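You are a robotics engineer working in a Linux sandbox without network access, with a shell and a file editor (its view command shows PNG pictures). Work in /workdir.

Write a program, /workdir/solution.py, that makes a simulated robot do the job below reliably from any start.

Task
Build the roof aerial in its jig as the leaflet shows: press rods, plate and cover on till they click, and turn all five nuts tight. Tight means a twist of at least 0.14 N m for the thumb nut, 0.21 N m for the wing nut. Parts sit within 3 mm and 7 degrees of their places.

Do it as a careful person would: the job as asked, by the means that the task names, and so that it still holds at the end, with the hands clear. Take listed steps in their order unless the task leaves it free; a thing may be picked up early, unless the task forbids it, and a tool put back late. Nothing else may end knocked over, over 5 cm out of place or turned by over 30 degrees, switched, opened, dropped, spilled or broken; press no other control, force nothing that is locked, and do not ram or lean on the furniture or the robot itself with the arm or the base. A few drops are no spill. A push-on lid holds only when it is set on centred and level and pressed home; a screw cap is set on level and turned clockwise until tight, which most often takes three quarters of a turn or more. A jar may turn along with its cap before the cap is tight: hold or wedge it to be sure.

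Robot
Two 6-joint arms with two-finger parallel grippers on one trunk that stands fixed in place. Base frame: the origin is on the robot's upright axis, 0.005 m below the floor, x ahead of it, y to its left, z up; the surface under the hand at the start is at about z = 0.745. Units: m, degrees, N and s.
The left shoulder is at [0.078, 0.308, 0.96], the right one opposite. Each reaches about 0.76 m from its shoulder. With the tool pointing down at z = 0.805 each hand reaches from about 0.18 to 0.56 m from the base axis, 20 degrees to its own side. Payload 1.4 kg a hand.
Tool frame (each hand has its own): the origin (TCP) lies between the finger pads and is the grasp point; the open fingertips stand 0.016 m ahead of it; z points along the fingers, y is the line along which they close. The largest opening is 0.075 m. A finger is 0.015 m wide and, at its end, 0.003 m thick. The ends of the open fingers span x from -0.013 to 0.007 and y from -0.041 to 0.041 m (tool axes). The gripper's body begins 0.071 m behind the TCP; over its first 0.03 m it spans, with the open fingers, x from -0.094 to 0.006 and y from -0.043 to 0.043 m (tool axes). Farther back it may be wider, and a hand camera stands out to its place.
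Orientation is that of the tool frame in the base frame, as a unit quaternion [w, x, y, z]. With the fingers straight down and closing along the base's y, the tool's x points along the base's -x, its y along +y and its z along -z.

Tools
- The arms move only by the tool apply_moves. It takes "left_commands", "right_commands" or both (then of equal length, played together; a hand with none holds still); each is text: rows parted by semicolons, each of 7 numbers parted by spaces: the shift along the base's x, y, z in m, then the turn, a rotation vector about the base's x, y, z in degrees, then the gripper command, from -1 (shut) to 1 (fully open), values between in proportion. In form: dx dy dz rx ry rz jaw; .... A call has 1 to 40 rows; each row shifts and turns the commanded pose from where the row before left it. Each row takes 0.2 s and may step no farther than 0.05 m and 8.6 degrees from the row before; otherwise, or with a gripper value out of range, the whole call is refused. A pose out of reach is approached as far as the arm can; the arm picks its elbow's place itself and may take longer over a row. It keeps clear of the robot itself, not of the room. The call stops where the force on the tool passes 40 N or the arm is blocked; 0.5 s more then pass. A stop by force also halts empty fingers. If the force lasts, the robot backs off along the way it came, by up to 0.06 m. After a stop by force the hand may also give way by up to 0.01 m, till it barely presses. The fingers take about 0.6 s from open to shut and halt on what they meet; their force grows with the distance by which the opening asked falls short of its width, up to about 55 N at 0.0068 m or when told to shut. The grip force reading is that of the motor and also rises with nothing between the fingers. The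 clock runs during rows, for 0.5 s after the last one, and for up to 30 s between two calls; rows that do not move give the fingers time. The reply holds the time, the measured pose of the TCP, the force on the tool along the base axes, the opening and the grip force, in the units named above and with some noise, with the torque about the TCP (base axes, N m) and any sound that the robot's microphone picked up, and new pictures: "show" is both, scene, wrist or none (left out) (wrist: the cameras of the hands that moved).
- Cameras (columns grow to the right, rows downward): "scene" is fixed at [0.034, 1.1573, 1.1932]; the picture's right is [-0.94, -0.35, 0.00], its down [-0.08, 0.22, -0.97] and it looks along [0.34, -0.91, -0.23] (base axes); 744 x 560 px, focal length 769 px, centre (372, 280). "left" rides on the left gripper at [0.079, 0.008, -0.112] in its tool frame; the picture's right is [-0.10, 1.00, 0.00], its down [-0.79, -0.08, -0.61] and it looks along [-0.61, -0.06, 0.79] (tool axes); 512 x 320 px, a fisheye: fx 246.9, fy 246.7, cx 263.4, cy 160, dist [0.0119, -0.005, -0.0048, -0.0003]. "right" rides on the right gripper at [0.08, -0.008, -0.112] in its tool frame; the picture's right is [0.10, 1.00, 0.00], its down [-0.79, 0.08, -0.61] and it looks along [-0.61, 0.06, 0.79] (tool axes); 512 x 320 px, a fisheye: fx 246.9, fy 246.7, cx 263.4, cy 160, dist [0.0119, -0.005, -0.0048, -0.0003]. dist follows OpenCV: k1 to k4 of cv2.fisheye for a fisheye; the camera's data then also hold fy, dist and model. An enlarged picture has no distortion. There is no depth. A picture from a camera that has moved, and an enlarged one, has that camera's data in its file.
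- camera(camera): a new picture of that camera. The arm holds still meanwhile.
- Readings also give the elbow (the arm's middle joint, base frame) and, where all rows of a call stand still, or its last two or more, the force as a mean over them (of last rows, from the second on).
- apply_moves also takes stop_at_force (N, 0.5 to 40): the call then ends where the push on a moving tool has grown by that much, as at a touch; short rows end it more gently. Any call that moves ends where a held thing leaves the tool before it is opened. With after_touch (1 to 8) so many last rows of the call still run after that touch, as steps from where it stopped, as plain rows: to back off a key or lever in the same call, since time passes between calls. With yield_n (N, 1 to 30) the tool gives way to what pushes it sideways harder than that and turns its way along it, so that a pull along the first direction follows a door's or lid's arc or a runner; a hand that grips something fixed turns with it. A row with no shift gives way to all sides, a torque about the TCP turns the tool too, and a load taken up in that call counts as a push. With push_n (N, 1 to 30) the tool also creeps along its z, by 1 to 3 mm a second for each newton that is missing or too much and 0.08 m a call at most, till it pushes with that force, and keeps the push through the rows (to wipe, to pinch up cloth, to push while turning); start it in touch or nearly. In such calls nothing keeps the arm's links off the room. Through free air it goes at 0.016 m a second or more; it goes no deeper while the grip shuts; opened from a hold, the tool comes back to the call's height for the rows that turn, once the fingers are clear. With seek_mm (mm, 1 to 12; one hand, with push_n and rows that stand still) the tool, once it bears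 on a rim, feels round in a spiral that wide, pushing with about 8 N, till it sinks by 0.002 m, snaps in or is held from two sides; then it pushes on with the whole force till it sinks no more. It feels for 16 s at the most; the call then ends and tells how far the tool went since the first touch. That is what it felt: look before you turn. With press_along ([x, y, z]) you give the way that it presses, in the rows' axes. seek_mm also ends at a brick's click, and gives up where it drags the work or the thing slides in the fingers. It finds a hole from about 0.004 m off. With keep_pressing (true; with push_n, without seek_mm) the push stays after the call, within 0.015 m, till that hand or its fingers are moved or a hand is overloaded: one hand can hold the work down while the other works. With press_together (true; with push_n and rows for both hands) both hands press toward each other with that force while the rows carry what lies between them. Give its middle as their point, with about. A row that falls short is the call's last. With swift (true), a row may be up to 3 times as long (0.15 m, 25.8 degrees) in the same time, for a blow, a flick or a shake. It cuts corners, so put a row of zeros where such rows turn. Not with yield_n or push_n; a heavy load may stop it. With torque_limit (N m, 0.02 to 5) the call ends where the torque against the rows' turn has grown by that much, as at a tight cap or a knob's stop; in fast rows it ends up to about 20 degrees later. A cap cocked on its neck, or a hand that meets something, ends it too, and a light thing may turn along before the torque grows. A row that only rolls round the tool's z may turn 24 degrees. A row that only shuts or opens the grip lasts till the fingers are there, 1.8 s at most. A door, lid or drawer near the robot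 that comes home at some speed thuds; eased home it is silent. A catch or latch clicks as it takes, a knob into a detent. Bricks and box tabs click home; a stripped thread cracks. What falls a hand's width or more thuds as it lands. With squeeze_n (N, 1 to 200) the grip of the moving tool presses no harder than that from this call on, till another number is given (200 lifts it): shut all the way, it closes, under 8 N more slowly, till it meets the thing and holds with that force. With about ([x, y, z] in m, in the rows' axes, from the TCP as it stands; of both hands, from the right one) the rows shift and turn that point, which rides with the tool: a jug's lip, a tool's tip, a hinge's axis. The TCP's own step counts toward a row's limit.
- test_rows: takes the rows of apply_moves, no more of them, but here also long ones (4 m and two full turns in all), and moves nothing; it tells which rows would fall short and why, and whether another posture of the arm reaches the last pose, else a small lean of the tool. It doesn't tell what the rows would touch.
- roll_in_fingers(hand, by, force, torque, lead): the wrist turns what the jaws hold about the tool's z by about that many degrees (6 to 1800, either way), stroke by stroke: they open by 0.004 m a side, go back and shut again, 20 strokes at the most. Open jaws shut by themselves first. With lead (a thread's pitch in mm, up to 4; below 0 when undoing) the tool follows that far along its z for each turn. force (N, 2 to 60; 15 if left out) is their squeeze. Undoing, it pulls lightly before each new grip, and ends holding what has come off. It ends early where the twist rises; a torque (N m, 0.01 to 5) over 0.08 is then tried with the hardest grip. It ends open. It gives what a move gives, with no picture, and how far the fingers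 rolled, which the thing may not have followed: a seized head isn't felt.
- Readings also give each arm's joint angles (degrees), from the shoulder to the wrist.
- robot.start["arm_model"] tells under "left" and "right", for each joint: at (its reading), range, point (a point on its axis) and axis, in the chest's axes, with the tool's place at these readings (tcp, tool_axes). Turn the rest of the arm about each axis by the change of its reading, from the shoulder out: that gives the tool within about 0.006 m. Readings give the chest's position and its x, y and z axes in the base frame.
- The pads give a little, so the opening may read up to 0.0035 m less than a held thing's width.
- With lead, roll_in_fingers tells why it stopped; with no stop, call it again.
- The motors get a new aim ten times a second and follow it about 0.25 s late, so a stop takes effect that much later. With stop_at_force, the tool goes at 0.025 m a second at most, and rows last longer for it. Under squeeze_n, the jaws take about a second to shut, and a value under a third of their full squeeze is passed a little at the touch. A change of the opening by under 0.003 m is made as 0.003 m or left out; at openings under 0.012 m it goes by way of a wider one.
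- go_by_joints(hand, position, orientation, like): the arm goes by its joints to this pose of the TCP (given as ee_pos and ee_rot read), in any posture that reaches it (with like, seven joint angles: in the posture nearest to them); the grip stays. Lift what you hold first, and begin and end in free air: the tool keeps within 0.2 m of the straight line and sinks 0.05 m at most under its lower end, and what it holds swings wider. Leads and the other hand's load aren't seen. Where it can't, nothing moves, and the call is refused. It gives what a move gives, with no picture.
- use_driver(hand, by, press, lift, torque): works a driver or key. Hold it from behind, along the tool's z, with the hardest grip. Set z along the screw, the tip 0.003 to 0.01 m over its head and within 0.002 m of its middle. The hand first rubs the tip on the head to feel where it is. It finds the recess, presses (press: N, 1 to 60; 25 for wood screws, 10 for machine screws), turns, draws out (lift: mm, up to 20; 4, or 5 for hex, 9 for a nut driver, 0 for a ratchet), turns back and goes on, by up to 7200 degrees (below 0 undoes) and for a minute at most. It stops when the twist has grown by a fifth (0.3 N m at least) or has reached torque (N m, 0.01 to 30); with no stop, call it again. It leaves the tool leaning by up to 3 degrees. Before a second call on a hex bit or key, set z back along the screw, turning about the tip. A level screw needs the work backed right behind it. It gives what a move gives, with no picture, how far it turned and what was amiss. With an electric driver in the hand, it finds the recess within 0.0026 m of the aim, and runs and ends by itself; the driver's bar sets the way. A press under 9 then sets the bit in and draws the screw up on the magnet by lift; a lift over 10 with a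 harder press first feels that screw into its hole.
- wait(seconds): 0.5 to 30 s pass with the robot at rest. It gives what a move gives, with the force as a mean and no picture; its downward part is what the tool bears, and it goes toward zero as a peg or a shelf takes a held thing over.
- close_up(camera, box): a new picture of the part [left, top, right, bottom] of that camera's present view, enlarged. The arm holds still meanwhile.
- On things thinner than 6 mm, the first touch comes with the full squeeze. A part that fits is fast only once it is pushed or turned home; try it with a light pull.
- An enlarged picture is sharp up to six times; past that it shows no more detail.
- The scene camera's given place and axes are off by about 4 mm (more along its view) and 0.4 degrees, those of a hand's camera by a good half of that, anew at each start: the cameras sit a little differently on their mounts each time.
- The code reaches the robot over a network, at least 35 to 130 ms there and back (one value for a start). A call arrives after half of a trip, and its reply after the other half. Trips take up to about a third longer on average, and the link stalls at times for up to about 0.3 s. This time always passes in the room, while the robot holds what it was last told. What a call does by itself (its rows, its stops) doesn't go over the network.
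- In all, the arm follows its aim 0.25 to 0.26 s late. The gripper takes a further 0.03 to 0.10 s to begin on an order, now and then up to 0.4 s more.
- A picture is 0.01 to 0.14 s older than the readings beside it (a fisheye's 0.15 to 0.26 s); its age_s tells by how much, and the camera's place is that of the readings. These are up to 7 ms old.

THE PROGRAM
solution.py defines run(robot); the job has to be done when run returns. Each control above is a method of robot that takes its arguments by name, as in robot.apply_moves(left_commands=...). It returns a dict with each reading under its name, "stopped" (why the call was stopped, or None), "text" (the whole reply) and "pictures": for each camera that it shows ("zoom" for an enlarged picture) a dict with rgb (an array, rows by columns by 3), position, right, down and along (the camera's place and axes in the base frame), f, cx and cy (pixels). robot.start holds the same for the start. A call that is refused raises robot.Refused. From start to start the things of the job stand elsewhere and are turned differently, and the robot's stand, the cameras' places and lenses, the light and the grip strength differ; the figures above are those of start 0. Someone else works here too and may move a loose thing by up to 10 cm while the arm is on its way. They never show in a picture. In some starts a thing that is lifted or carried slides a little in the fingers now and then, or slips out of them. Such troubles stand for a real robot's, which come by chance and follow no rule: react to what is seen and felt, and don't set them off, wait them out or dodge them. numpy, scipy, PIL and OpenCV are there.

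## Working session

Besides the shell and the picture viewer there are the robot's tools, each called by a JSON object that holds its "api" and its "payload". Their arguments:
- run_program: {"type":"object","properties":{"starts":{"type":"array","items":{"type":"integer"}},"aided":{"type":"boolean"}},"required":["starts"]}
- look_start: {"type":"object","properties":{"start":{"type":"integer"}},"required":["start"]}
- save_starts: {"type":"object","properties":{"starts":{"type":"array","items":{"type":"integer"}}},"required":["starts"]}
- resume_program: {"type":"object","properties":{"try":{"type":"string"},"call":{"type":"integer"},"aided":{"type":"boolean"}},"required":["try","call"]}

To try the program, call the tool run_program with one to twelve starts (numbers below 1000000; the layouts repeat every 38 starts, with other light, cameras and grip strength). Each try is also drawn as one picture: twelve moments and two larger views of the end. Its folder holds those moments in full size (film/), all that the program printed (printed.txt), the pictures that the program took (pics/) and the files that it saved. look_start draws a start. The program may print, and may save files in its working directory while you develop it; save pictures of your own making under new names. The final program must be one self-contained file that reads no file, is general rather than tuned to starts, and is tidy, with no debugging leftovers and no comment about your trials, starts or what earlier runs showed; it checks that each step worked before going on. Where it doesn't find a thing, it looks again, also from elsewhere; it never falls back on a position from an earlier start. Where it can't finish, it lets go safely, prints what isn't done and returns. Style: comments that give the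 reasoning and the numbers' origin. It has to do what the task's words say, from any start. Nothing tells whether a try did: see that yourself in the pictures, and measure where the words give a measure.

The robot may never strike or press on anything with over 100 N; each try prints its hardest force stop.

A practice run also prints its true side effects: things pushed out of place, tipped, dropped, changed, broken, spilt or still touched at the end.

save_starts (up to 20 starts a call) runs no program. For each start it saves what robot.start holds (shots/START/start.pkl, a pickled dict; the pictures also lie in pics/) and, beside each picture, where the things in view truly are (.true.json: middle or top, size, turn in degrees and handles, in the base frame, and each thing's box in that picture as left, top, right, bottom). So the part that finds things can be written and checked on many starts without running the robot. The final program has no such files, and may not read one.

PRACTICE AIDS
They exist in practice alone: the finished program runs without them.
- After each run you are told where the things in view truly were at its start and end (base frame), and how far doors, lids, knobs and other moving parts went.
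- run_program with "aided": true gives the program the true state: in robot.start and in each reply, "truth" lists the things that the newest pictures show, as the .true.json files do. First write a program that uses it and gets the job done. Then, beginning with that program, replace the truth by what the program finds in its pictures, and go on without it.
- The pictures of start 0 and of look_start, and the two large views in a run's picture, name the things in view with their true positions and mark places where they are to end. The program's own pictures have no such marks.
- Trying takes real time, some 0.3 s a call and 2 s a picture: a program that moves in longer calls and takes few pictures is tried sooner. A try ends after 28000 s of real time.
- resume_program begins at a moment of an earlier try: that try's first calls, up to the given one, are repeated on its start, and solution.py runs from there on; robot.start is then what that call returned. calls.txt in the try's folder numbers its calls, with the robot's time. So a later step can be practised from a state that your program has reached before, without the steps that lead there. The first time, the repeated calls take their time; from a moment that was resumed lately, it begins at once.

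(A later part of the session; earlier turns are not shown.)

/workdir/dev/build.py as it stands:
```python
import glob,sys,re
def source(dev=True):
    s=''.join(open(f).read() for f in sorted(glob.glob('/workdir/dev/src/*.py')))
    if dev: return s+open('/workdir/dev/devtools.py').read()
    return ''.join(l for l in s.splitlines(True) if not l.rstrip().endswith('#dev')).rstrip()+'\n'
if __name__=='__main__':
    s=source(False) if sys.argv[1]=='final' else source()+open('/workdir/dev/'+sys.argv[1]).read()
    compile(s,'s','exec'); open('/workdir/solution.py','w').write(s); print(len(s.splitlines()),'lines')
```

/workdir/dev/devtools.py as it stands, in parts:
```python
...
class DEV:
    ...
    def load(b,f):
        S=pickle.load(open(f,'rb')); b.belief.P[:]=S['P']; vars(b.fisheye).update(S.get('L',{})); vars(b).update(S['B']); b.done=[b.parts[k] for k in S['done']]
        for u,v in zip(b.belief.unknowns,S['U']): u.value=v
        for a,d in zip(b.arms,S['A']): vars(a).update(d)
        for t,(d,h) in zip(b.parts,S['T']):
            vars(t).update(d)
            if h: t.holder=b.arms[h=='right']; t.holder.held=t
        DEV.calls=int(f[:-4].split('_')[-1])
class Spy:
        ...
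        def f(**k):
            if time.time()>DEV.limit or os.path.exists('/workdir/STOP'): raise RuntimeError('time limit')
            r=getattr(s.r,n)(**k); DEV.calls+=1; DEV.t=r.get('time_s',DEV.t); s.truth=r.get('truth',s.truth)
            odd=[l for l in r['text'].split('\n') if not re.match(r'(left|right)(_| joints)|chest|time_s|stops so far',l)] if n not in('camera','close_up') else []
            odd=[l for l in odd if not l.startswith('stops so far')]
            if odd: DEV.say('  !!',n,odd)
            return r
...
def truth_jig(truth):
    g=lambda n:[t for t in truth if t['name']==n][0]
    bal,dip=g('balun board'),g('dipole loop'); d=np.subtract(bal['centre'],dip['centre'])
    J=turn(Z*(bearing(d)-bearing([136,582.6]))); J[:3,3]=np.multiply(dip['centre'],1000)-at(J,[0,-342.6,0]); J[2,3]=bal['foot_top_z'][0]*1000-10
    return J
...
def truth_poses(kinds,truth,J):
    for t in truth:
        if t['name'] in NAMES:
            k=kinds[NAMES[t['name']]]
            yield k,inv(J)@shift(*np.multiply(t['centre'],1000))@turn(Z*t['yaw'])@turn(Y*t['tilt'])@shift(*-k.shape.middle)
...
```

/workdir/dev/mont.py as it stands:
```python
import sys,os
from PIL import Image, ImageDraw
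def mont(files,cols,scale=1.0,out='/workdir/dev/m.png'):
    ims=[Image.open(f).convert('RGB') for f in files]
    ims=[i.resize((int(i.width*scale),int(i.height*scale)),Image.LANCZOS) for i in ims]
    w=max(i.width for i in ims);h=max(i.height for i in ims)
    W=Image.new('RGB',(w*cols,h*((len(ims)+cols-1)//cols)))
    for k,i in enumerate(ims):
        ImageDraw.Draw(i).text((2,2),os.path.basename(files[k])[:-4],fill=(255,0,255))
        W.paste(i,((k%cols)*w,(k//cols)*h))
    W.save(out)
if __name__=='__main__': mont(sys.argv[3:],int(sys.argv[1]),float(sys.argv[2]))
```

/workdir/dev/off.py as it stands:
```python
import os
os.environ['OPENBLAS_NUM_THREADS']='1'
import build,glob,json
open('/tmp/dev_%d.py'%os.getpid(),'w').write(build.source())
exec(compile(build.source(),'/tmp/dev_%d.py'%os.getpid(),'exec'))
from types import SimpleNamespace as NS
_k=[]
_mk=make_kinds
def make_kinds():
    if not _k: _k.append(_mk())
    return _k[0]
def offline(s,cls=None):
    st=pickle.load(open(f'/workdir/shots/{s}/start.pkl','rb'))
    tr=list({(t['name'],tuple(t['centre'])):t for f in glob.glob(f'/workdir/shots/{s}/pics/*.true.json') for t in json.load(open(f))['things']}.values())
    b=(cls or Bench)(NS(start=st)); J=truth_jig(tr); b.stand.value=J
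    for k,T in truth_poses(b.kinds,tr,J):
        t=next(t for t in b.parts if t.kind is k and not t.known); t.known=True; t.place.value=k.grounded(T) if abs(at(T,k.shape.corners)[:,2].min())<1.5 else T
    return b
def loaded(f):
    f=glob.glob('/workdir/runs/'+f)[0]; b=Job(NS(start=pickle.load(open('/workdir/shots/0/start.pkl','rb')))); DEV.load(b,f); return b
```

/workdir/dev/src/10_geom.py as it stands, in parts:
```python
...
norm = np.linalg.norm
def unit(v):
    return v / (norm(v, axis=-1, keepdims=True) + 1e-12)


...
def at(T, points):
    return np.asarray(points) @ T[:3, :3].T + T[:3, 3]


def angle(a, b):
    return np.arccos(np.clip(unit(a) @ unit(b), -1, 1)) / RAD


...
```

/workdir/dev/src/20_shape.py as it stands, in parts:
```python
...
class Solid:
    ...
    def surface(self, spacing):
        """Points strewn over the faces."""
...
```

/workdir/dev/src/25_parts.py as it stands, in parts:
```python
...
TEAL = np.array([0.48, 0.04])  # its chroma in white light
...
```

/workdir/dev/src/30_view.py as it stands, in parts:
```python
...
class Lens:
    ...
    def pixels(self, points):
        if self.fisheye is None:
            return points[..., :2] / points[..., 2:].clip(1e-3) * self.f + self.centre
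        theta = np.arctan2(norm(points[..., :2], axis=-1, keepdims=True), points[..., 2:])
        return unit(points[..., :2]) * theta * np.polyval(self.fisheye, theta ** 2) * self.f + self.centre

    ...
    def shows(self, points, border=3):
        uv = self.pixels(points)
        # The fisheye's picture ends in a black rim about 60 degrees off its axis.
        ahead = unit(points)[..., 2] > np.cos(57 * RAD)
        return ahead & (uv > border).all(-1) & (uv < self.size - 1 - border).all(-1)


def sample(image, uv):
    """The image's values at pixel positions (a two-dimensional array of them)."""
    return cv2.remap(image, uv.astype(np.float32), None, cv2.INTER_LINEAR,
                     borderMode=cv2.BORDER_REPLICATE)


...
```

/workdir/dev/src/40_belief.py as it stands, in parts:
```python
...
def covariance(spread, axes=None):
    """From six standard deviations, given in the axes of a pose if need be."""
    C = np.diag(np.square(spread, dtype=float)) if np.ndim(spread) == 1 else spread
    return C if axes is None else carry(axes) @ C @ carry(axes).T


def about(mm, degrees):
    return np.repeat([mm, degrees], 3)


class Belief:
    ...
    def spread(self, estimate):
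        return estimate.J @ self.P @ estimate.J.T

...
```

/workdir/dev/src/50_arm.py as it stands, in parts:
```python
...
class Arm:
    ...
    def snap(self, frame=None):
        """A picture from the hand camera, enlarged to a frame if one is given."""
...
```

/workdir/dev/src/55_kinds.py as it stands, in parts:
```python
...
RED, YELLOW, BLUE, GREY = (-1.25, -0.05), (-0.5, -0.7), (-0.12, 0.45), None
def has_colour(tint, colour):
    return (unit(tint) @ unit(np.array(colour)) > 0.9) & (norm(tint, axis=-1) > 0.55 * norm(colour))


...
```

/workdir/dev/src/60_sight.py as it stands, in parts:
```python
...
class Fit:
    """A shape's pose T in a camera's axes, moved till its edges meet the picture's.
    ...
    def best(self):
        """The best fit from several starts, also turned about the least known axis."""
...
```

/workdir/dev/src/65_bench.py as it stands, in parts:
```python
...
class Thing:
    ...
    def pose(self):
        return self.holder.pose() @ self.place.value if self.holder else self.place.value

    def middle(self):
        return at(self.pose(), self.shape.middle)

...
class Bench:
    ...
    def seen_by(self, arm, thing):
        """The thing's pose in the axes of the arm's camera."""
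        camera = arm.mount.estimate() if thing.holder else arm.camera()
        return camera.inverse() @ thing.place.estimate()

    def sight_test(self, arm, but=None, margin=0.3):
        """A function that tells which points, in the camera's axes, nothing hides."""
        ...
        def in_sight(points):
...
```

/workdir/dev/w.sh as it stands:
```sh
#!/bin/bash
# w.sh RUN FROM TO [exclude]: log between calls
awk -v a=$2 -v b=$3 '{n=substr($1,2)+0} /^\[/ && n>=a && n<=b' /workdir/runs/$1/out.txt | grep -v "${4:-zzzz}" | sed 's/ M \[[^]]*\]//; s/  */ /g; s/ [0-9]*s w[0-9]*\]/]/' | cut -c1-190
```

```bash
cd /workdir/dev; sed -n 60,85p src/25_parts.py; ls ../runs/042_start18/ | grep -v '^f0\|^m0' ; ls ../runs/042_start18/pics | tail -8; ./w.sh 042_start18 425 520 'swing\|settle\|glide' | cut -c1-170 | head -70
```

```text
    for y in (222.4, -142.2):
        solids.append(box(9.5, (y - 7, y + 7), (0, 28), weight=0.3))
        solids += [box((9.5 * s, 24 * s), (y - 7, y + 7), (0, 42), bevel=0.3, weight=0.3) for s in SIDES]
    return Shape(solids, [hole((0, y, top), 3) for y in ROD_HOLES + [PLATE_HOLE]], spacing=2)


def rod_shape(half):
    solids = [box(8, 13.8, (12, 26), bevel=1), tube((0, 0, 6), (0, 0, 12), 2.5, weight=0.3),
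              tube((0, 8 - half, 19.5), (0, half - 8, 19.5), 4, weight=0.15)]
    for s in SIDES:
        solids += [box(8, (9.3 * s, 13.8 * s), (0, 12), bevel=0.5),
                   tube((0, (half - 7.7) * s, 19.5), (0, half * s, 19.5), 4.2, bevel=0.5)]
    return Shape(solids)


def plate_shape():
    solids = [box(25, 46, (12, 17), bevel=0.7)]
    for s in SIDES:
        solids += [box((18.8 * s, 21.2 * s), 42, (17, 22.4), bevel=0.7, weight=0.4),
                   box(20, (9.3 * s, 13.8 * s), (0, 12), weight=0),
                   *stud(0, 21 * s, 17, 34, 2.5)]
    return Shape(solids)


def dipole_shape():
    solids = [tube((23, -103, 6.5), (23, 103, 6.5), 3.5, weight=0.2)]
calls.txt
film
film.png
log.pkl
out.txt
pics
printed.txt
solution.py
state_k0_179.pkl
state_k1_249.pkl
state_k2_308.pkl
state_k3_361.pkl
state_k4_435.pkl
state_s_121.pkl
state_x_617.pkl
665_zoom.json
665_zoom.png
666_zoom.json
666_zoom.png
667_zoom.json
667_zoom.png
669_zoom.json
669_zoom.png
[426] fit 190 l jig sc 0.81 len 166 d [-0.4 -0.3 0.1] [-0. -0. 0.] sur 0.94
[426] fit 191 l medium rod sc 0.81 len 220 d [ 0.4 -0.4 -0.3] [ 0.1 -0.1 -0. ] sur 1.2
[426] fit 192 l medium rod sc 0.78 len 248 d [ 0.2 -0. -0.1] [ 0. -0. -0.1] sur 0.49
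[431] !! apply_moves ['heard: snap']
[431] pressed 13 ['snap'] [-3.4 0.7 -4.7] [-1.2, 0.1, 8.2]
[433] lift [array([0., 0., 3.]), array([ 0., 0., 41.])] -0.44
[435] fit 193 l jig sc 0.81 len 163 d [-0.7 -0.7 0.2] [ 0. -0. -0.1] sur 1.75
[435] fit 194 l medium rod sc 0.8 len 202 d [ 0.2 -0.5 0.1] [ 0.2 -0.2 -0. ] sur 1.61
[435] fit 195 l medium rod sc 0.79 len 258 d [ 0.2 -0.2 -1.2] [ 0. -0.1 -0. ] sur 0.49
[435] end [-0.4 -0.3 0.7 -0.1 -0.2 0.1]
[435] DONE medium rod [0.6 0.7 0.3]
[435] STEP 5 long rod
[435] plan long rod 1.58 left final [-82.6 489.8 17.9] -> [ 0. 89.6 36. ] up 12 0 w 16.0 tip [-0. -1.9 14.8] lean 17 20
[435] plan long rod 10.03 left via [165.1 469.3 8.8] -> [ 5. 412. 1.7] up 90 12 w 7.98 tip [ -0. -29.6 19.8] lean 38 64
[437] fit 196 l long rod sc 0.51 len 257 d [-3.1 4.8 -3.9] [-0.6 -1.6 -0.2] sur None
[437] blob 197 [-81. 487.] 0 None [('long rod', 0.48, 309, 98, 0)]
[437] blob 198 [-81. 487.] 0 None [('long rod', 0.53, 322, 100, 3)]
[437] MISHAP it has moved
[437] aim left [-81.4 487.5 8. ] -0.11 [ 25.2 41.3 67.8 63.8 -4. -31.1] 0.0
[439] fit 199 l jig sc 0.76 len 264 d [0.9 0.4 0.1] [ 0. -0. -0.1] sur 0.99
[441] blob 200 [-64. 499.] 0 None [('long rod', 0.55, 309, 100, 2)]
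[442] blob 201 [-51. 491.] 0 None [('long rod', 0.59, 308, 100, 0)]
[443] blob 202 [-135. 500.] 0 None [('long rod', 0.62, 257, 100, 0)]
[443] aim left [-81.4 487.5 8. ] -0.12 [ 24.1 46.6 66.7 59.4 -3.9 -30.1] 0.0
[445] fit 203 l jig sc 0.72 len 148 d [-1. 0.5 -1.8] [-0. 0. 0.] sur 2.48
[447] blob 204 [-64. 500.] 0 None [('long rod', 0.53, 235, 99, 0)]
[448] blob 205 [-58. 495.] 0 None [('long rod', 0.53, 236, 99, 1)]
[448] aim left [-130. 390. 62.] -0.12 [ 15.6 19.7 88.3 64.2 -2.7 -21.7] 0.0
[450] fit 206 l jig sc 0.79 len 350 d [ 0.5 -0.1 0.8] [-0. -0.1 -0. ] sur 1.13
[452] blob 207 [-61. 495.] 0 None [('long rod', 0.57, 277, 100, 0)]
[452] aim left [-15. 390. 62.] -0.03 [ 12.9 30.7 74.5 57.2 -5.1 -18.2] 0.0
[454] fit 208 l jig sc 0.79 len 436 d [ 0.5 0.7 -0.1] [ 0. -0. -0.] sur 1.06
[456] blob 209 [-59. 495.] 0 None [('long rod', 0.66, 196, 100, 5), ('short rod', 0.54, 194), ('medium rod', 0.54, 251)]
[456] plan long rod 1.71 left final [-77.7 488.7 10.7] -> [ 0. 89.6 36. ] up 23 0 w 16.0 tip [-0. -1.9 14.8] lean 24 20
[456] plan long rod 10.04 left via [165.1 469.2 8.7] -> [-125. -108. 1.7] up 90 12 w 7.98 tip [ -0. -29.6 19.8] lean 38 64
[458] fit 210 l long rod sc 0.5 len 257 d [-1.6 2.5 -3.9] [ 0.1 -0.6 -1.8] sur None
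[458] blob 211 [-75. 484.] 0 None [('long rod', 0.4, 291, 96, 2)]
[458] blob 212 [-75. 484.] 0 None [('long rod', 0.55, 320, 99, 3)]
[458] MISHAP it has moved
[458] aim left [-75.4 484.2 8. ] -0.1 [ 24.5 42.2 66.2 64.4 -4. -30.4] 0.0
[460] fit 213 l jig sc 0.79 len 278 d [0.5 0.2 0.1] [ 0. -0. -0.1] sur 0.52
[462] blob 214 [-68. 496.] 0 None [('long rod', 0.5, 347, 99, 1)]
[463] blob 215 [-58. 505.] 0 None [('long rod', 0.54, 309, 100, 3)]
[464] blob 216 [-135. 500.] 0 None [('long rod', 0.61, 255, 100, 0)]
[464] aim left [-75.4 484.2 8. ] -0.11 [ 23.5 47.6 65.1 60.1 -3.8 -29.4] 0.0
[466] fit 217 l jig sc 0.75 len 142 d [0.7 0.3 0.1] [ 0. -0. -0.] sur 0.83
[468] blob 218 [-61. 495.] 0 None [('long rod', 0.57, 309, 100, 1)]
[468] aim left [-130. 390. 62.] -0.12 [ 15.7 19.7 88.2 64.2 -2.7 -21.7] 0.0
[470] fit 219 l jig sc 0.8 len 336 d [-0. -0.4 0.5] [-0. -0. -0.1] sur 0.94
[472] blob 220 [-61. 496.] 0 None [('long rod', 0.58, 267, 99, 0)]
[472] aim left [-15. 390. 62.] -0.03 [ 12.9 30.7 74.5 57.2 -5.1 -18.3] 0.0
[474] fit 221 l jig sc 0.79 len 443 d [ 0. 0.3 -0. ] [ 0. -0. -0.] sur 0.57
[476] blob 222 [-58. 495.] 0 None [('long rod', 0.65, 196, 100, 3), ('medium rod', 0.52, 250), ('short rod', 0.52, 248)]
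[476] plan long rod 1.71 left final [-77.3 489.3 10.3] -> [ 0. 89.6 36. ] up 23 0 w 16.0 tip [-0. -1.9 14.8] lean 24 20
[476] plan long rod 10.04 left via [165.1 469.2 8.7] -> [-125. -108. 1.7] up 90 12 w 7.98 tip [ -0. -29.6 19.8] lean 38 64
[478] fit 223 l long rod sc 0.51 len 257 d [-2.3 2.2 -3.6] [ 0.6 -0.5 -0.6] sur None
[478] blob 224 [-75. 485.] 0 None [('long rod', 0.4, 307, 96, 1)]
[478] blob 225 [-75. 485.] 0 None [('long rod', 0.58, 309, 99, 2)]
[480] fit 226 l long rod sc 0.56 len 257 d [-0.8 -0.2 -0.6] [0.4 0.1 0.3] sur None
[480] blob 227 [-80. 490.] 0 None [('long rod', 0.41, 305, 95, 1)]
[480] blob 228 [-80. 490.] 0 None [('long rod', 0.55, 269, 99, 1)]
[480] MISHAP it has moved
[480] aim left [-79.6 489.6 8. ] -0.11 [ 25.3 41.9 66.6 64.3 -4.1 -31.3] 0.0
[482] fit 229 l jig sc 0.76 len 255 d [1.1 0.3 0.5] [ 0. -0.1 -0.1] sur 1.16
[484] blob 230 [-64. 499.] 0 None [('long rod', 0.56, 309, 100, 2)]
[485] blob 231 [-135. 500.] 0 None [('long rod', 0.62, 256, 100, 1), ('medium rod', 0.6, 254), ('short rod', 0.56, 248)]
[485] plan long rod 1.58 left final [-109.2 496.9 15.2] -> [ 0. 89.6 36. ] up 7 0 w 16.0 tip [-0. -1.9 14.8] lean 17 20
[485] plan long rod 9.87 left via [165. 469.2 8.7] -> [-15. 442. 1.7] up 90 12 w 7.98 tip [ -0. -29.6 19.8] lean 38 64
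[487] fit 232 l long rod sc 0.52 len 257 d [ 1.8 -2.3 1.2] [-0. 1.5 -5.3] sur None
[487] blob 233 [-108. 496.] 0 None [('long rod', 0.53, 309, 100, 2)]
```

```bash
cd /workdir/dev; sed -n 85,343p src/50_arm.py; cat ../runs/042_start18/pics/483_zoom.json; sed -n 435,442p ../runs/042_start18/calls.txt | cut -c1-200
```

```text
    return np.stack([q0, q1, q2, pitch - q1 - q2, q4, q5], -1) / RAD


HOME = np.array([0, 15, 90, 75, 0, 0])
STRETCHED = 70  # with the elbow straighter than this, the readings get worse
HOME_SLOPES = links(HOME)[-1][:3, :3] @ jacobian(HOME)[:3]


def offsets(q):
    """The tool's shift (mm) that comes with a degree's error in each joint's zero.

    Camera measurements show that the tool's place reads true in the home posture whatever
    the zeros are, and that this offset's outward part fades as the elbow straightens.
    """
    heading, tilt = q[..., 0] * RAD, (q[..., 1] + (q[..., 2] - 13.8) / 2) * RAD
    out = np.stack([np.sin(tilt) * np.cos(heading), np.sin(tilt) * np.sin(heading), np.cos(tilt)], -1)
    faded = 0.019 * (STRETCHED - q[..., 2:3]).clip(0) * out
    return faded[..., None] * (out @ HOME_SLOPES)[..., None, :] - HOME_SLOPES


def rotation_of(columns):
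    u, _, vt = np.linalg.svd(np.array(columns).T)
    T = np.eye(4)
    T[:3, :3] = u @ vt
    return T


def eased(count):
    """Fractions of a way, closer together at both ends so that the soft arm doesn't swing."""
    steps = np.minimum(np.minimum(np.arange(count) + 1, count - np.arange(count) - 0.3), 2)
    return np.cumsum(steps) / steps.sum()


class Arm:
    """One arm: where its tool truly is, and moves to true poses in the world."""

    def __init__(self, robot, side, belief, jig, heard):
        self.robot, self.side, self.jig, self.heard = robot, side, jig, heard
        self.sign = s = 1 if side == "left" else -1
        self.shoulder = shift(60, 300 * s, 960)
        # The camera's given pose on the tool, to more digits than the data sheet has.
        place = (80.44, 8.36, -111.5) if s > 0 else (78.65, -8.27, -112.97)
        self.given_mount = shift(*place) @ rotation_of(
            [(-0.0975 * s, 0.9952, 0), (-0.7871, -0.0771 * s, -0.612), (-0.6091, -0.0597 * s, 0.7909)])
        # The readings are off by how the arm is bolted on, by each joint's zero and
        # by how far its gears give under load (degrees for each N m).
        self.root = Unknown(belief, self.shoulder, about(3.5, 0.6))
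        self.zero = Unknown(belief, np.zeros(6), [0.5, 0.5, 0.5, 3, 3, 3])
        self.give = Unknown(belief, np.array([0, 0.06, 0.06, 0.6, 1.4, 0]), [0, 0.03, 0.03, 0.3, 0.4, 0])
        self.mount = Unknown(belief, self.given_mount, about(2, 0.3))
        self.slack = Unknown(belief, np.eye(4), SLACK)
        self.aside = np.array([35 * s, 0, 88, 80, 0, 0])  # a posture out of the other arm's way
        self.mat = TEAL
        self.held = None
        self.opening = WIDEST
        self.play = np.zeros(6)  # how far each link trails its motor
        self.trim = np.zeros(6)  # what has been learnt of each joint's droop
        self.motors = None
        self.read(robot.start)
        self.goal = self.q
        self.aim = self.shoulder @ links(self.q)[-1]
        self.adrift = False

    def read(self, reply):
        w, x, y, z = reply[self.side + "_ee_rot"]
        T = shift(*np.multiply(reply[self.side + "_ee_pos"], 1000))
        T[:3, :3] = Rotation.from_quat([x, y, z, w]).as_matrix()
        self.motors = joint_angles(inv(self.shoulder) @ T)
        self.gap = reply[self.side + "_finger_gap"] * 1000
        self.reply = reply

    @property
    def q(self):
        return self.motors - self.play

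    def sag(self, q):
        return self.zero.value + self.give.value * gravity(q)

    def stand(self):
        return inv(self.jig.value) @ self.root.value

    def reach(self, q):
        """The tool's true pose from the shoulder at these readings."""
        return shift(*offsets(q) @ self.zero.value) @ links(q + self.sag(q))[-1]

    def tool(self):
        q, T = self.q, self.reach(self.q)
        J = jacobian(q + self.sag(q)) @ (self.zero.J + gravity(q)[:, None] * self.give.J)
        J[:3] += T[:3, :3].T @ offsets(q) @ self.zero.J
        return self.jig.estimate().inverse() @ self.root.estimate() @ Estimate(T, J) @ self.slack.estimate()

    def camera(self):
        return self.tool() @ self.mount.estimate()

    def pose(self, q=None):
        return self.stand() @ self.reach(self.q if q is None else q) @ self.slack.value

    def rough_angles(self, T, sag=None, rounds=2):
        """The readings for one or many tool poses, to a degree or so."""
        T, sag = inv(self.stand()) @ T, self.zero.value if sag is None else sag
        place, q = T[..., :3, 3].copy(), HOME
        for _ in range(rounds):
            T[..., :3, 3] = place - offsets(q) @ self.zero.value
            q = joint_angles(T) - sag
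        return q

    def angles(self, T):
        return self.rough_angles(T @ inv(self.slack.value), self.sag(self.rough_angles(T)), 5)

    def send(self, aims, **options):
        """Plays one row for each set of joint angles; tells whether all of them ran."""
        rows = []
        for q in aims:
            T = self.aim if q is None else self.shoulder @ links(q.clip(LOWEST, HIGHEST))[-1]
            size = max(norm((T - self.aim)[:3, 3]) / 49, norm(rotvec(T @ inv(self.aim))) / 8.5)
            for left in range(int(size / (3 if options.get("swift") else 1)) + 1, 0, -1):
                # The robot takes a row to 0.1 mm and 0.01 degrees; the aim follows what it takes.
                step = ((T - self.aim)[:3, 3] / left).round(1)
                spin = (rotvec(T @ inv(self.aim)) / left).round(2)
                self.aim = shift(*step) @ turn_about(self.aim[:3, 3], spin) @ self.aim
                rows.append(" ".join(f"{v:.4f}" for v in [*step / 1000, *spin, 2 * self.opening / WIDEST - 1]))
        for first in range(0, len(rows), 40):
            commands = {self.side + "_commands": ";".join(rows[first:first + 40])}
            if not self.take(self.robot.apply_moves(**commands, **options)):
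                return False
        return True

    def listen(self, reply):
        self.heard += re.findall(r"\w+", " ".join(re.findall(r"heard:(.*)", reply["text"])))
        return reply

    def take(self, reply):
        before = links(self.q)[-1]
        self.read(reply)
        moved = as_six(inv(before) @ links(self.q)[-1])
        self.slack.fade(0.98 * np.exp(-norm(moved[:3]) / 150 - norm(moved[3:]) / 40),
                        SLACK * (1 + max(STRETCHED - self.q[2], 0) / 18))
        self.listen(reply)
        short = bool(reply["stopped"]) or "out of reach" in reply["text"]
        if short:
            # The commanded pose is now known only roughly.
            self.goal, self.aim, self.adrift = self.q, self.shoulder @ links(self.q)[-1], True
        if self.held and self.gap < EMPTY:
            raise Mishap("it has slipped from the fingers")
        return not short

    def follow(self, goals, load=None, touching=False, urge=0, **options):
        """Goes through joint angles, aiming ahead by what friction holds back.

        load is a force and torque (N, N m, tool axes) for each goal, to bear on whatever is touched.
        urge is how much farther still to aim each joint that goes that way.
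        """
        aims, q, play = [], self.q, self.play
        turning_point, heading = q, np.zeros(6)
        for k, goal in enumerate(goals):
            # A joint that is near enough gets an aim in the middle of its dead band, and so rests.
            way = np.sign(goal - q) * (abs(goal - q) > NEAR_ENOUGH)
            turning_point = np.where(way * heading < 0, q, turning_point)
            q, play, heading = np.where(way, [goal, BACKLASH * way, way], [q, play, heading])
            band = DEAD_BAND + 0.065 * abs(gravity(goal)) + (urge * way).clip(0)
            aims.append(q + play + band * way + self.trim)
            if load is not None:
                aims[-1] += (load[k] / about(1000 * RAD, 1)) @ jacobian(goal) * (1 / STIFFNESS + self.give.value)
        self.goal = goals[-1]
        first = self.q  #dev
        done = self.send(aims, **options)
        # A link stays where it last turned round till its motor has taken up the play.
        self.play = (self.motors - turning_point).clip(-BACKLASH, BACKLASH)
        DEV.log.append(dict(side=self.side, n=len(goals), first=first, goal=self.goal, q=self.q, trim=self.trim.copy(), touch=touching or load is not None, swift=options.get('swift'), call=DEV.calls))  #dev
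        if done and not touching and load is None and not options:
            self.trim = (self.trim + 0.06 * (q + play - self.motors).clip(-0.6, 0.6)).clip(-0.5, 0.5)
        return done

    def glide(self, *poses, pace=12, **options):
        """Goes in straight lines through poses, by about pace mm a row."""
        goals, start = [], self.pose()
        for T in poses:
            way = as_six(inv(start) @ T)
            count = max(norm(way[:3]) / pace, norm(way[3:]) / 7)
            goals += [self.angles(start @ nudge(way * t)) for t in eased(int(count * 1.3) + 1)]
            start = T
        # The last row is doubled, so that the arm is at rest for the next picture.
        return self.follow(goals + goals[-1:], **options)

    def bear_down(self, poses, forces, point, **options):
        """Goes through poses, a row each, pressing down with so many newtons at a point of the tool."""
        pushes = [-force * T[2, :3] for T, force in zip(poses, forces)]
        load = [np.r_[push, np.cross(point / 1000, push)] for push in pushes]
        return self.follow([self.angles(T) for T in poses], load, **options)

    def swing(self, *stops, speed=1):
        """Goes quickly through free air, by way of joint angles."""
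        goals, start = [], self.q
        for stop in stops:
            way = jacobian((start + stop) / 2) @ (stop - start)
            count = max(norm(way[:3]) / 42, norm(way[3:]) / 18, abs(stop - start)[:5].max() / 8)
            goals += [start + (stop - start) * t for t in eased(int(count / speed + 2.2))]
            start = stop
        return self.follow(goals, swift=True)

    def settle(self, T, sideways, upright, points=(Z * FINGERTIP,), tries=6, **options):
        """Closes in on a pose till these points of the tool miss it by no more than so many mm."""
        urge = 0
        for _ in range(tries):
            miss = at(self.pose(), points) - at(T, points)
            if norm(miss[:, :2], axis=1).max() < sideways and abs(miss[:, 2].mean()) < upright:
                break
            # A joint that friction has stopped short wouldn't stir for the same aim again.
            short = (self.goal - self.q).clip(-0.35, 0.35)
            urge = urge * (urge * short > 0) + 0.6 * short
            self.glide(T, urge=urge, **options)
        DEV.say("   settle", _, (at(self.pose(), points) - at(T, points)).ravel())  #dev

    def is_caught(self):
        """Whether the tool is twice as far from its goal as it ever stays in free air."""
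        return norm((self.pose() - self.pose(self.goal))[:3, 3]) > 14

    def regain(self):
        """Sets the commanded pose outright after a call that was cut short; in free air only."""
        if self.adrift:
            x, y, z, w = Rotation.from_matrix(self.aim[:3, :3]).as_quat()
            try:
                self.adrift = not self.take(self.robot.go_by_joints(
                    hand=self.side, position=list(self.aim[:3, 3] / 1000), orientation=[w, x, y, z],
                    like=self.reply[self.side + "_joint angles"]))
            except self.robot.Refused:
                pass

    def jaws(self, opening):
        self.opening = float(np.clip(opening, 0, WIDEST))
        self.send([None])

    def grips(self, grip):
        """Whether the shut fingers are as far apart as they should be for a grip."""
        return max(EMPTY, grip.width - 6) < self.gap < grip.width + 3

    def snap(self, frame=None):
        """A picture from the hand camera, enlarged to a frame if one is given."""
        if frame is None:
            reply = self.robot.camera(camera=self.side)
        else:
            reply = self.robot.close_up(camera=self.side, box=[int(v) for v in frame])
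        data = self.listen(reply)["pictures"][self.side if frame is None else "zoom"]
        # The camera's data hold the tool's reading to one more digit than a move's reply.
        given = shift(*np.multiply(data["position"], 1000)) @ rotation_of(
            [data["right"], data["down"], data["along"]])
        self.motors = joint_angles(inv(self.shoulder) @ given @ inv(self.given_mount))
        return Picture(data)

    def hides(self, points, margin=2.5):
        """Which points, in the camera's axes, lie behind the gripper."""
        points, eye = at(self.mount.value, points), self.mount.value[:3, 3]
        hidden = PALM.hides(points, eye, margin, 1)
        for s in SIDES:
            mirror, apart = np.array([1, s, 1]), Y * self.gap / 2
            hidden |= FINGER.hides(points * mirror - apart, eye * mirror - apart, margin)
        return hidden


{"position": [0.3575, 0.5065, 0.9268], "right": [0.262, 0.9427, 0.2067], "down": [0.5918, -0.326, 0.7372], "along": [0.7624, -0.0708, -0.6433], "f": 571.0, "cx": 263.3, "cy": 459.9, "age_s": 0.167}435 546.8 s close_up
436 553.2 s apply_moves
437 553.4 s close_up
438 556.3 s apply_moves
439 556.4 s close_up
440 556.6 s camera
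441 556.8 s close_up
442 557.5 s close_up
```

```bash
cd /workdir/dev; python mont.py 3 0.7 ../runs/042_start18/f0437_198* ../runs/042_start18/f0441* ../runs/042_start18/f0456* ../runs/042_start18/pics/483_zoom.png ../runs/042_start18/pics/487_zoom.png ../runs/042_start18/pics/486_*.png
```

```text
Traceback (most recent call last):
  File "/workdir/dev/mont.py", line 12, in <module>
    if __name__=='__main__': mont(sys.argv[3:],int(sys.argv[1]),float(sys.argv[2]))
                             ~~~~^^^^^^^^^^^^^^^^^^^^^^^^^^^^^^^^^^^^^^^^^^^^^^^^^^
  File "/workdir/dev/mont.py", line 4, in mont
    ims=[Image.open(f).convert('RGB') for f in files]
         ~~~~~~~~~~^^^
FileNotFoundError: [Errno 2] No such file or directory: '../runs/042_start18/pics/487_zoom.png'
```

View /workdir/dev/m.png

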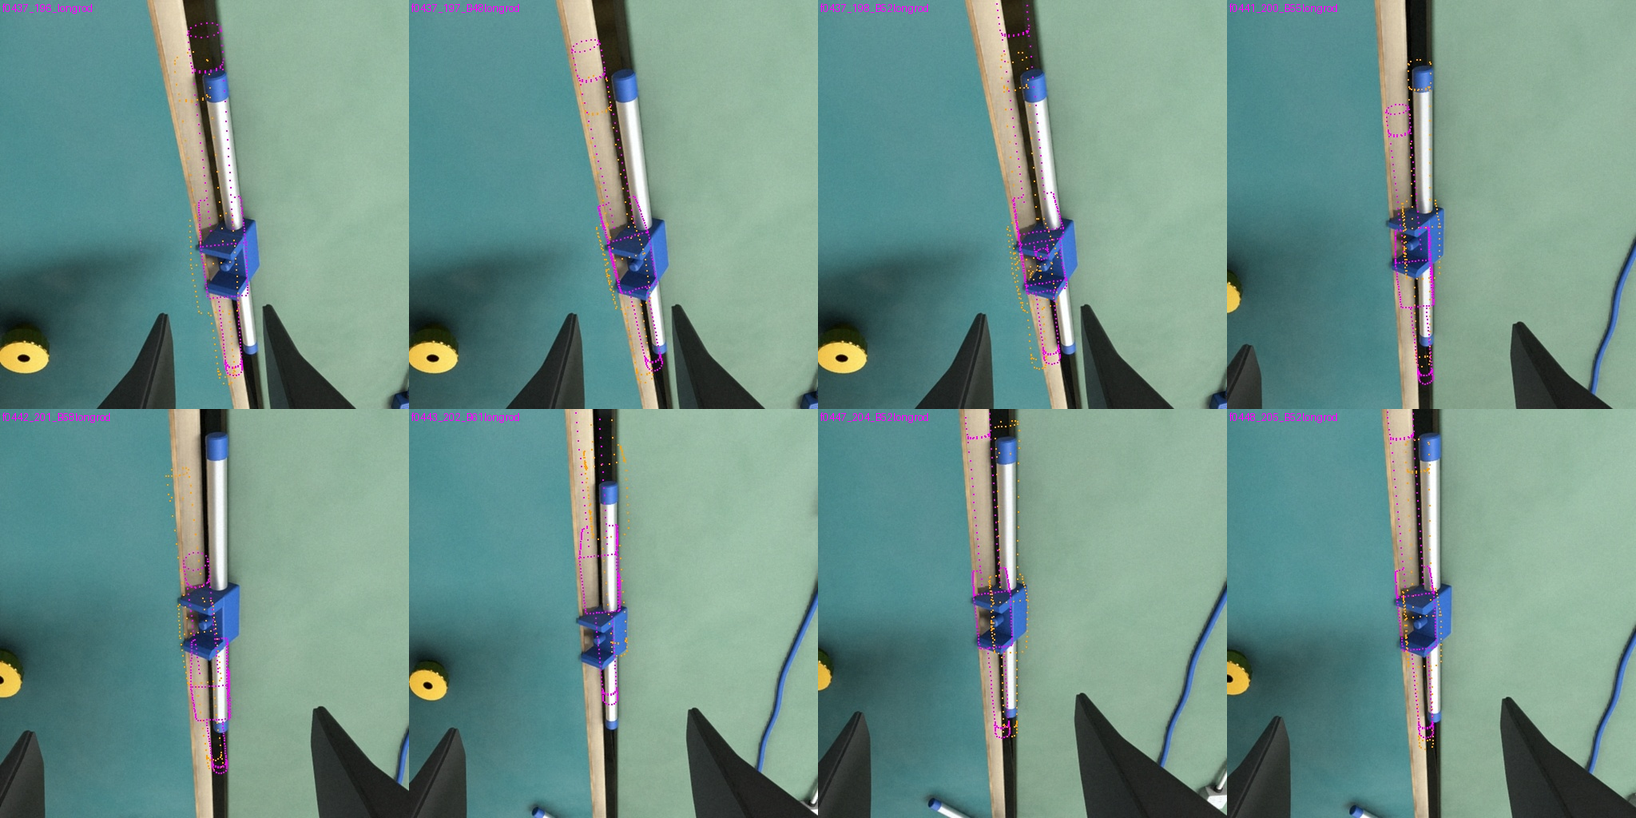

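```bash
cd /workdir/dev; cat > cases.py <<'E'
from off import *
from PIL import Image
def pics(run):
    """call -> (file, side)"""
    d='/workdir/runs/'+run; n=3; out={}
    side={}; cur='left'
    for l in open(d+'/out.txt'):
        m=re.match(r'\[(\d+) \S+ \S+\] +(?:swing (left|right))',l)
        if m: side[int(m[1])]=m[2]
    files=sorted(glob.glob(d+'/pics/*.png'),key=lambda f:int(os.path.basename(f).split('_')[0]))
    files=[f for f in files if not os.path.basename(f).startswith('000_')]
    k=0
    for l in open(d+'/calls.txt'):
        w=l.split()
        if not w[0].isdigit(): continue
        c=int(w[0])
        if w[3] in('close_up','camera') and k<len(files): out[c]=(files[k],cur); k+=1
        cur=side.get(c,cur)
    return out
class Fake:
    def __init__(s,f): s.f=f
    def close_up(s,camera,box=None):
        d=json.load(open(s.f[:-3]+'json')); d['rgb']=np.array(Image.open(s.f).convert('RGB'))
        return dict(text='',pictures={'zoom':d,camera:d})
    camera=close_up
def picture(b,f,side):
    arm=b.arms[side=='right']; arm.robot=Fake(f); arm.play=np.zeros(6)
    return arm,arm.snap([0,0,1,1])
def true_rods(s,b):
    tr=list({(t['name'],tuple(t['centre'])):t for f in glob.glob(f'/workdir/shots/{s}/pics/*.true.json') for t in json.load(open(f))['things']}.values())
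    J=truth_jig(tr)
    return [(k,T) for k,T in truth_poses(b.kinds,tr,J) if k.is_rod]
E
cat > t50.py <<'E'
from cases import *
for run in ['042_start18','042_start6','039_start14','041_start13','038_start10']:
    b=loaded(run+'/state_s*'); P=pics(run); s=int(run.split('start')[1])
    print(run,len(P),len(glob.glob('/workdir/runs/'+run+'/pics/*.png')),list(P.items())[0],P.get(437))
    for k,T in true_rods(s,b):
        m=at(T,k.shape.middle)
        if m[1]>480: print('  ',k.name,m,'tilt',angle(T[:3,2],Z).round(), [(t.middle(),angle(t.pose()[:3,2],Z).round()) for t in b.parts if t.known and norm(t.middle()-m)<50])
E
python t50.py
```

```text
042_start18 274 277 (4, ('/workdir/runs/042_start18/pics/005_left.png', 'left')) ('/workdir/runs/042_start18/pics/483_zoom.png', 'left')
   long rod [-57.4 496.4  -1. ] tilt 140.0 [(array([-80.7, 487.1,  30.1]), np.float64(12.0))]
042_start6 249 252 (4, ('/workdir/runs/042_start6/pics/005_left.png', 'left')) None
   medium rod [-107.   504.9   -2. ] tilt 122.0 [(array([-120.7,  491.5,   14.4]), np.float64(13.0))]
039_start14 354 357 (4, ('/workdir/runs/039_start14/pics/006_left.png', 'left')) ('/workdir/runs/039_start14/pics/482_zoom.png', 'left')
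   long rod [153.4 498.3   1. ] tilt 62.0 [(array([141.6, 490.5,   8.7]), np.float64(4.0))]
041_start13 265 268 (4, ('/workdir/runs/041_start13/pics/005_left.png', 'left')) None
   short rod [ 81.3 497.    4. ] tilt 81.0 [(array([ 83.6, 496.9,   3.9]), np.float64(82.0))]
038_start10 290 293 (4, ('/workdir/runs/038_start10/pics/006_left.png', 'left')) ('/workdir/runs/038_start10/pics/480_right.png', 'right')
   medium rod [-129.   506.2   -1. ] tilt 85.0 [(array([-130.5,  506.7,    2. ]), np.float64(86.0))]
   long rod [ 74.  499.4   2. ] tilt 69.0 [(array([ 72.5, 499.2,   2.8]), np.float64(70.0))]
```

```bash
cd /workdir/dev; cat src/20_shape.py | sed -n 1,75p; cat > t51.py <<'E'
from cases import *
C=[RED,YELLOW,BLUE]
def hue(t):
    t=t+TEAL; D=unit(np.array(C+[(0,0)])+TEAL); c=t@D.T
    return np.where(c.max(-1)>0.15,c.argmax(-1),4),c
rows=[]
for run in sys.argv[1:]:
    b=loaded(run+'/state_s*'); P=pics(run); end=DEV.calls; seen={}
    for c,(f,side) in P.items():
        if c>end or c<15 or 'zoom' not in f: continue
        arm,pic=picture(b,f,side)
        for t in b.parts[:7]:
            if not t.known or t.middle()[1]>480 or seen.get(t,0)>=2: continue
            g=b.seen_by(arm,t)
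            if not pic.shows(at(g.T,t.shape.corners)).all(): continue
            fit=Fit(pic,t.shape,g.T,b.belief.spread(g)+covariance(about(4,1.5)),b.sight_test(arm,t)).best()
            if fit.score<0.66 or fit.share<0.8: continue
            seen[t]=seen.get(t,0)+1
            k=C.index(t.kind.colour); r=[]
            for so in (0,3,5,4,6):
                p=at(fit.T,t.shape.solids[so].surface(2)); p=p[pic.shows(p)&fit.in_sight(p)]
                if len(p)<5: r.append((np.nan,)*3); continue
                ti=sample(pic.chroma,pic.pixels(p[None]))[0]-arm.mat
                h,cc=hue(ti); r.append(((h==k).mean(),has_colour(ti,C[k]).mean(),np.median(cc[:,k])))
            rows.append((run,c,k,fit.score,np.array(r)))
pickle.dump(rows,open('/tmp/rows.pkl','wb'))
np.set_printoptions(precision=2)
for k in range(3):
    R=np.array([r[4] for r in rows if r[2]==k]); print(k,len(R))
    for j,n in enumerate(['hue','has','mag']): print('  ',n,'min',np.nanmin(R[:,:,j],0),'p10',np.nanpercentile(R[:,:,j],10,0),'med',np.nanmedian(R[:,:,j],0))
E
time python t51.py 042_start0 042_start18 042_start6 042_start8 041_start13 041_start15 041_start7 039_start14 039_start1 038_start10
```

```text
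# ----------------------------------------------------------------------------
# Shapes: unions of convex solids, whose edges are looked for in the pictures.
# ----------------------------------------------------------------------------

class Solid:
    """The convex hull of some points.

    bevel is the radius by which its edges are rounded off. weight tells how far
    its edges are trusted in a picture: bare metal mirrors the mat at its rim.
    """

    def __init__(self, points, bevel=0.0, weight=1.0):
        self.points = np.array(points, float)
        self.bevel, self.weight = bevel, weight
        self.hull = ConvexHull(self.points)
        self.planes = np.unique(self.hull.equations.round(5), axis=0)

    def edges(self):
        """Yields (one end, other end, one face's normal, other face's normal)."""
        hull = self.hull
        for i, neighbours in enumerate(hull.neighbors):
            for k, j in enumerate(neighbours):
                n0, n1 = hull.equations[[i, j], :3]
                if i < j and n0 @ n1 < 0.9999:
                    a, b = self.points[np.delete(hull.simplices[i], k)]
                    yield a, b, n0, n1

    def surface(self, spacing):
        """Points strewn over the faces."""
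        random = np.random.default_rng(0)
        faces = self.points[self.hull.simplices]
        areas = norm(np.cross(faces[:, 1] - faces[:, 0], faces[:, 2] - faces[:, 0]), axis=1) / 2
        faces = random.choice(faces, int(areas.sum() / spacing ** 2) + 1, p=areas / areas.sum())
        return np.einsum("nk,nkp->np", random.dirichlet(np.ones(3), len(faces)), faces)


def thinned(points, spacing):
    return points[np.unique((points / spacing).round(), axis=0, return_index=True)[1]]


def box(x, y, z, **look):
    """Each side is given as (from, to), or as a half width about zero."""
    spans = [(-s, s) if np.isscalar(s) else s for s in (x, y, z)]
    return Solid(list(itertools.product(*spans)), **look)


def circle(axis, count):
    u = unit(np.cross(axis, X if abs(axis[0]) < 0.9 else Y))
    a = np.arange(count)[:, None] * 2 * np.pi / count
    return np.cos(a) * u + np.sin(a) * np.cross(axis, u)


def tube(a, b, radius, end_radius=None, **look):
    a, b = np.array(a, float), np.array(b, float)
    rim = circle(unit(b - a), 28 if radius > 8 else 16)
    return Solid(np.r_[a + rim * radius, b + rim * (end_radius or radius)], **look)


def hole(centre, radius, chamfer=0.0, axis=Z, weight=2.0):
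    """Edge samples of a hole's mouth, in the row format of Shape.samples."""
    rows = []
    for out in circle(axis, 20):
        slope = unit(axis - out)
        rims = [(radius + chamfer, 0, axis, slope)]
        if chamfer:
            rims.append((radius, chamfer, slope, slope))
        for r, depth, n0, n1 in rims:
            p = centre + out * r
            rows.append([*(p - axis * depth), *np.cross(axis, out), *n0, *n1,
                         *(p + axis * 0.3), 0, weight * r * np.pi / 10 / len(rims), HOLE])
    return rows


CREASE, ROUND, HOLE = range(3)
0 27
   hue min [0.83 0.82 0.25 0.42 0.56] p10 [0.89 0.9  0.37 0.47 0.64] med [0.93 0.99 0.51 0.67 0.94]
   has min [0.82 0.8  0.2  0.35 0.5 ] p10 [0.88 0.88 0.35 0.43 0.59] med [0.91 0.98 0.47 0.6  0.92]
   mag min [ 0.37  0.39 -0.03  0.07  0.2 ] p10 [0.54 0.51 0.01 0.13 0.36] med [0.71 0.8  0.16 0.28 0.74]
1 29
   hue min [0.   0.12 0.   0.   0.  ] p10 [0.89 0.98 0.5  0.5  0.9 ] med [0.94 1.   0.59 0.69 1.  ]
   has min [0.   0.12 0.   0.   0.  ] p10 [0.78 0.91 0.39 0.34 0.85] med [0.91 0.98 0.55 0.6  0.96]
   mag min [-0.36 -0.29 -0.39 -0.03 -0.04] p10 [0.26 0.24 0.15 0.14 0.41] med [0.48 0.51 0.31 0.33 0.59]
2 8
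   hue min [0.88 0.81 0.42 0.53 0.44] p10 [0.9  0.85 0.43 0.53 0.47] med [0.91 0.93 0.65 0.74 0.92]
   has min [0.34 0.33 0.32 0.35 0.35] p10 [0.48 0.39 0.32 0.35 0.36] med [0.78 0.8  0.41 0.44 0.47]
   mag min [0.31 0.44 0.13 0.41 0.14] p10 [0.41 0.44 0.13 0.41 0.27] med [0.51 0.53 0.34 0.48 0.67]
real	0m21.717s
user	0m20.983s
sys	0m0.298s
```

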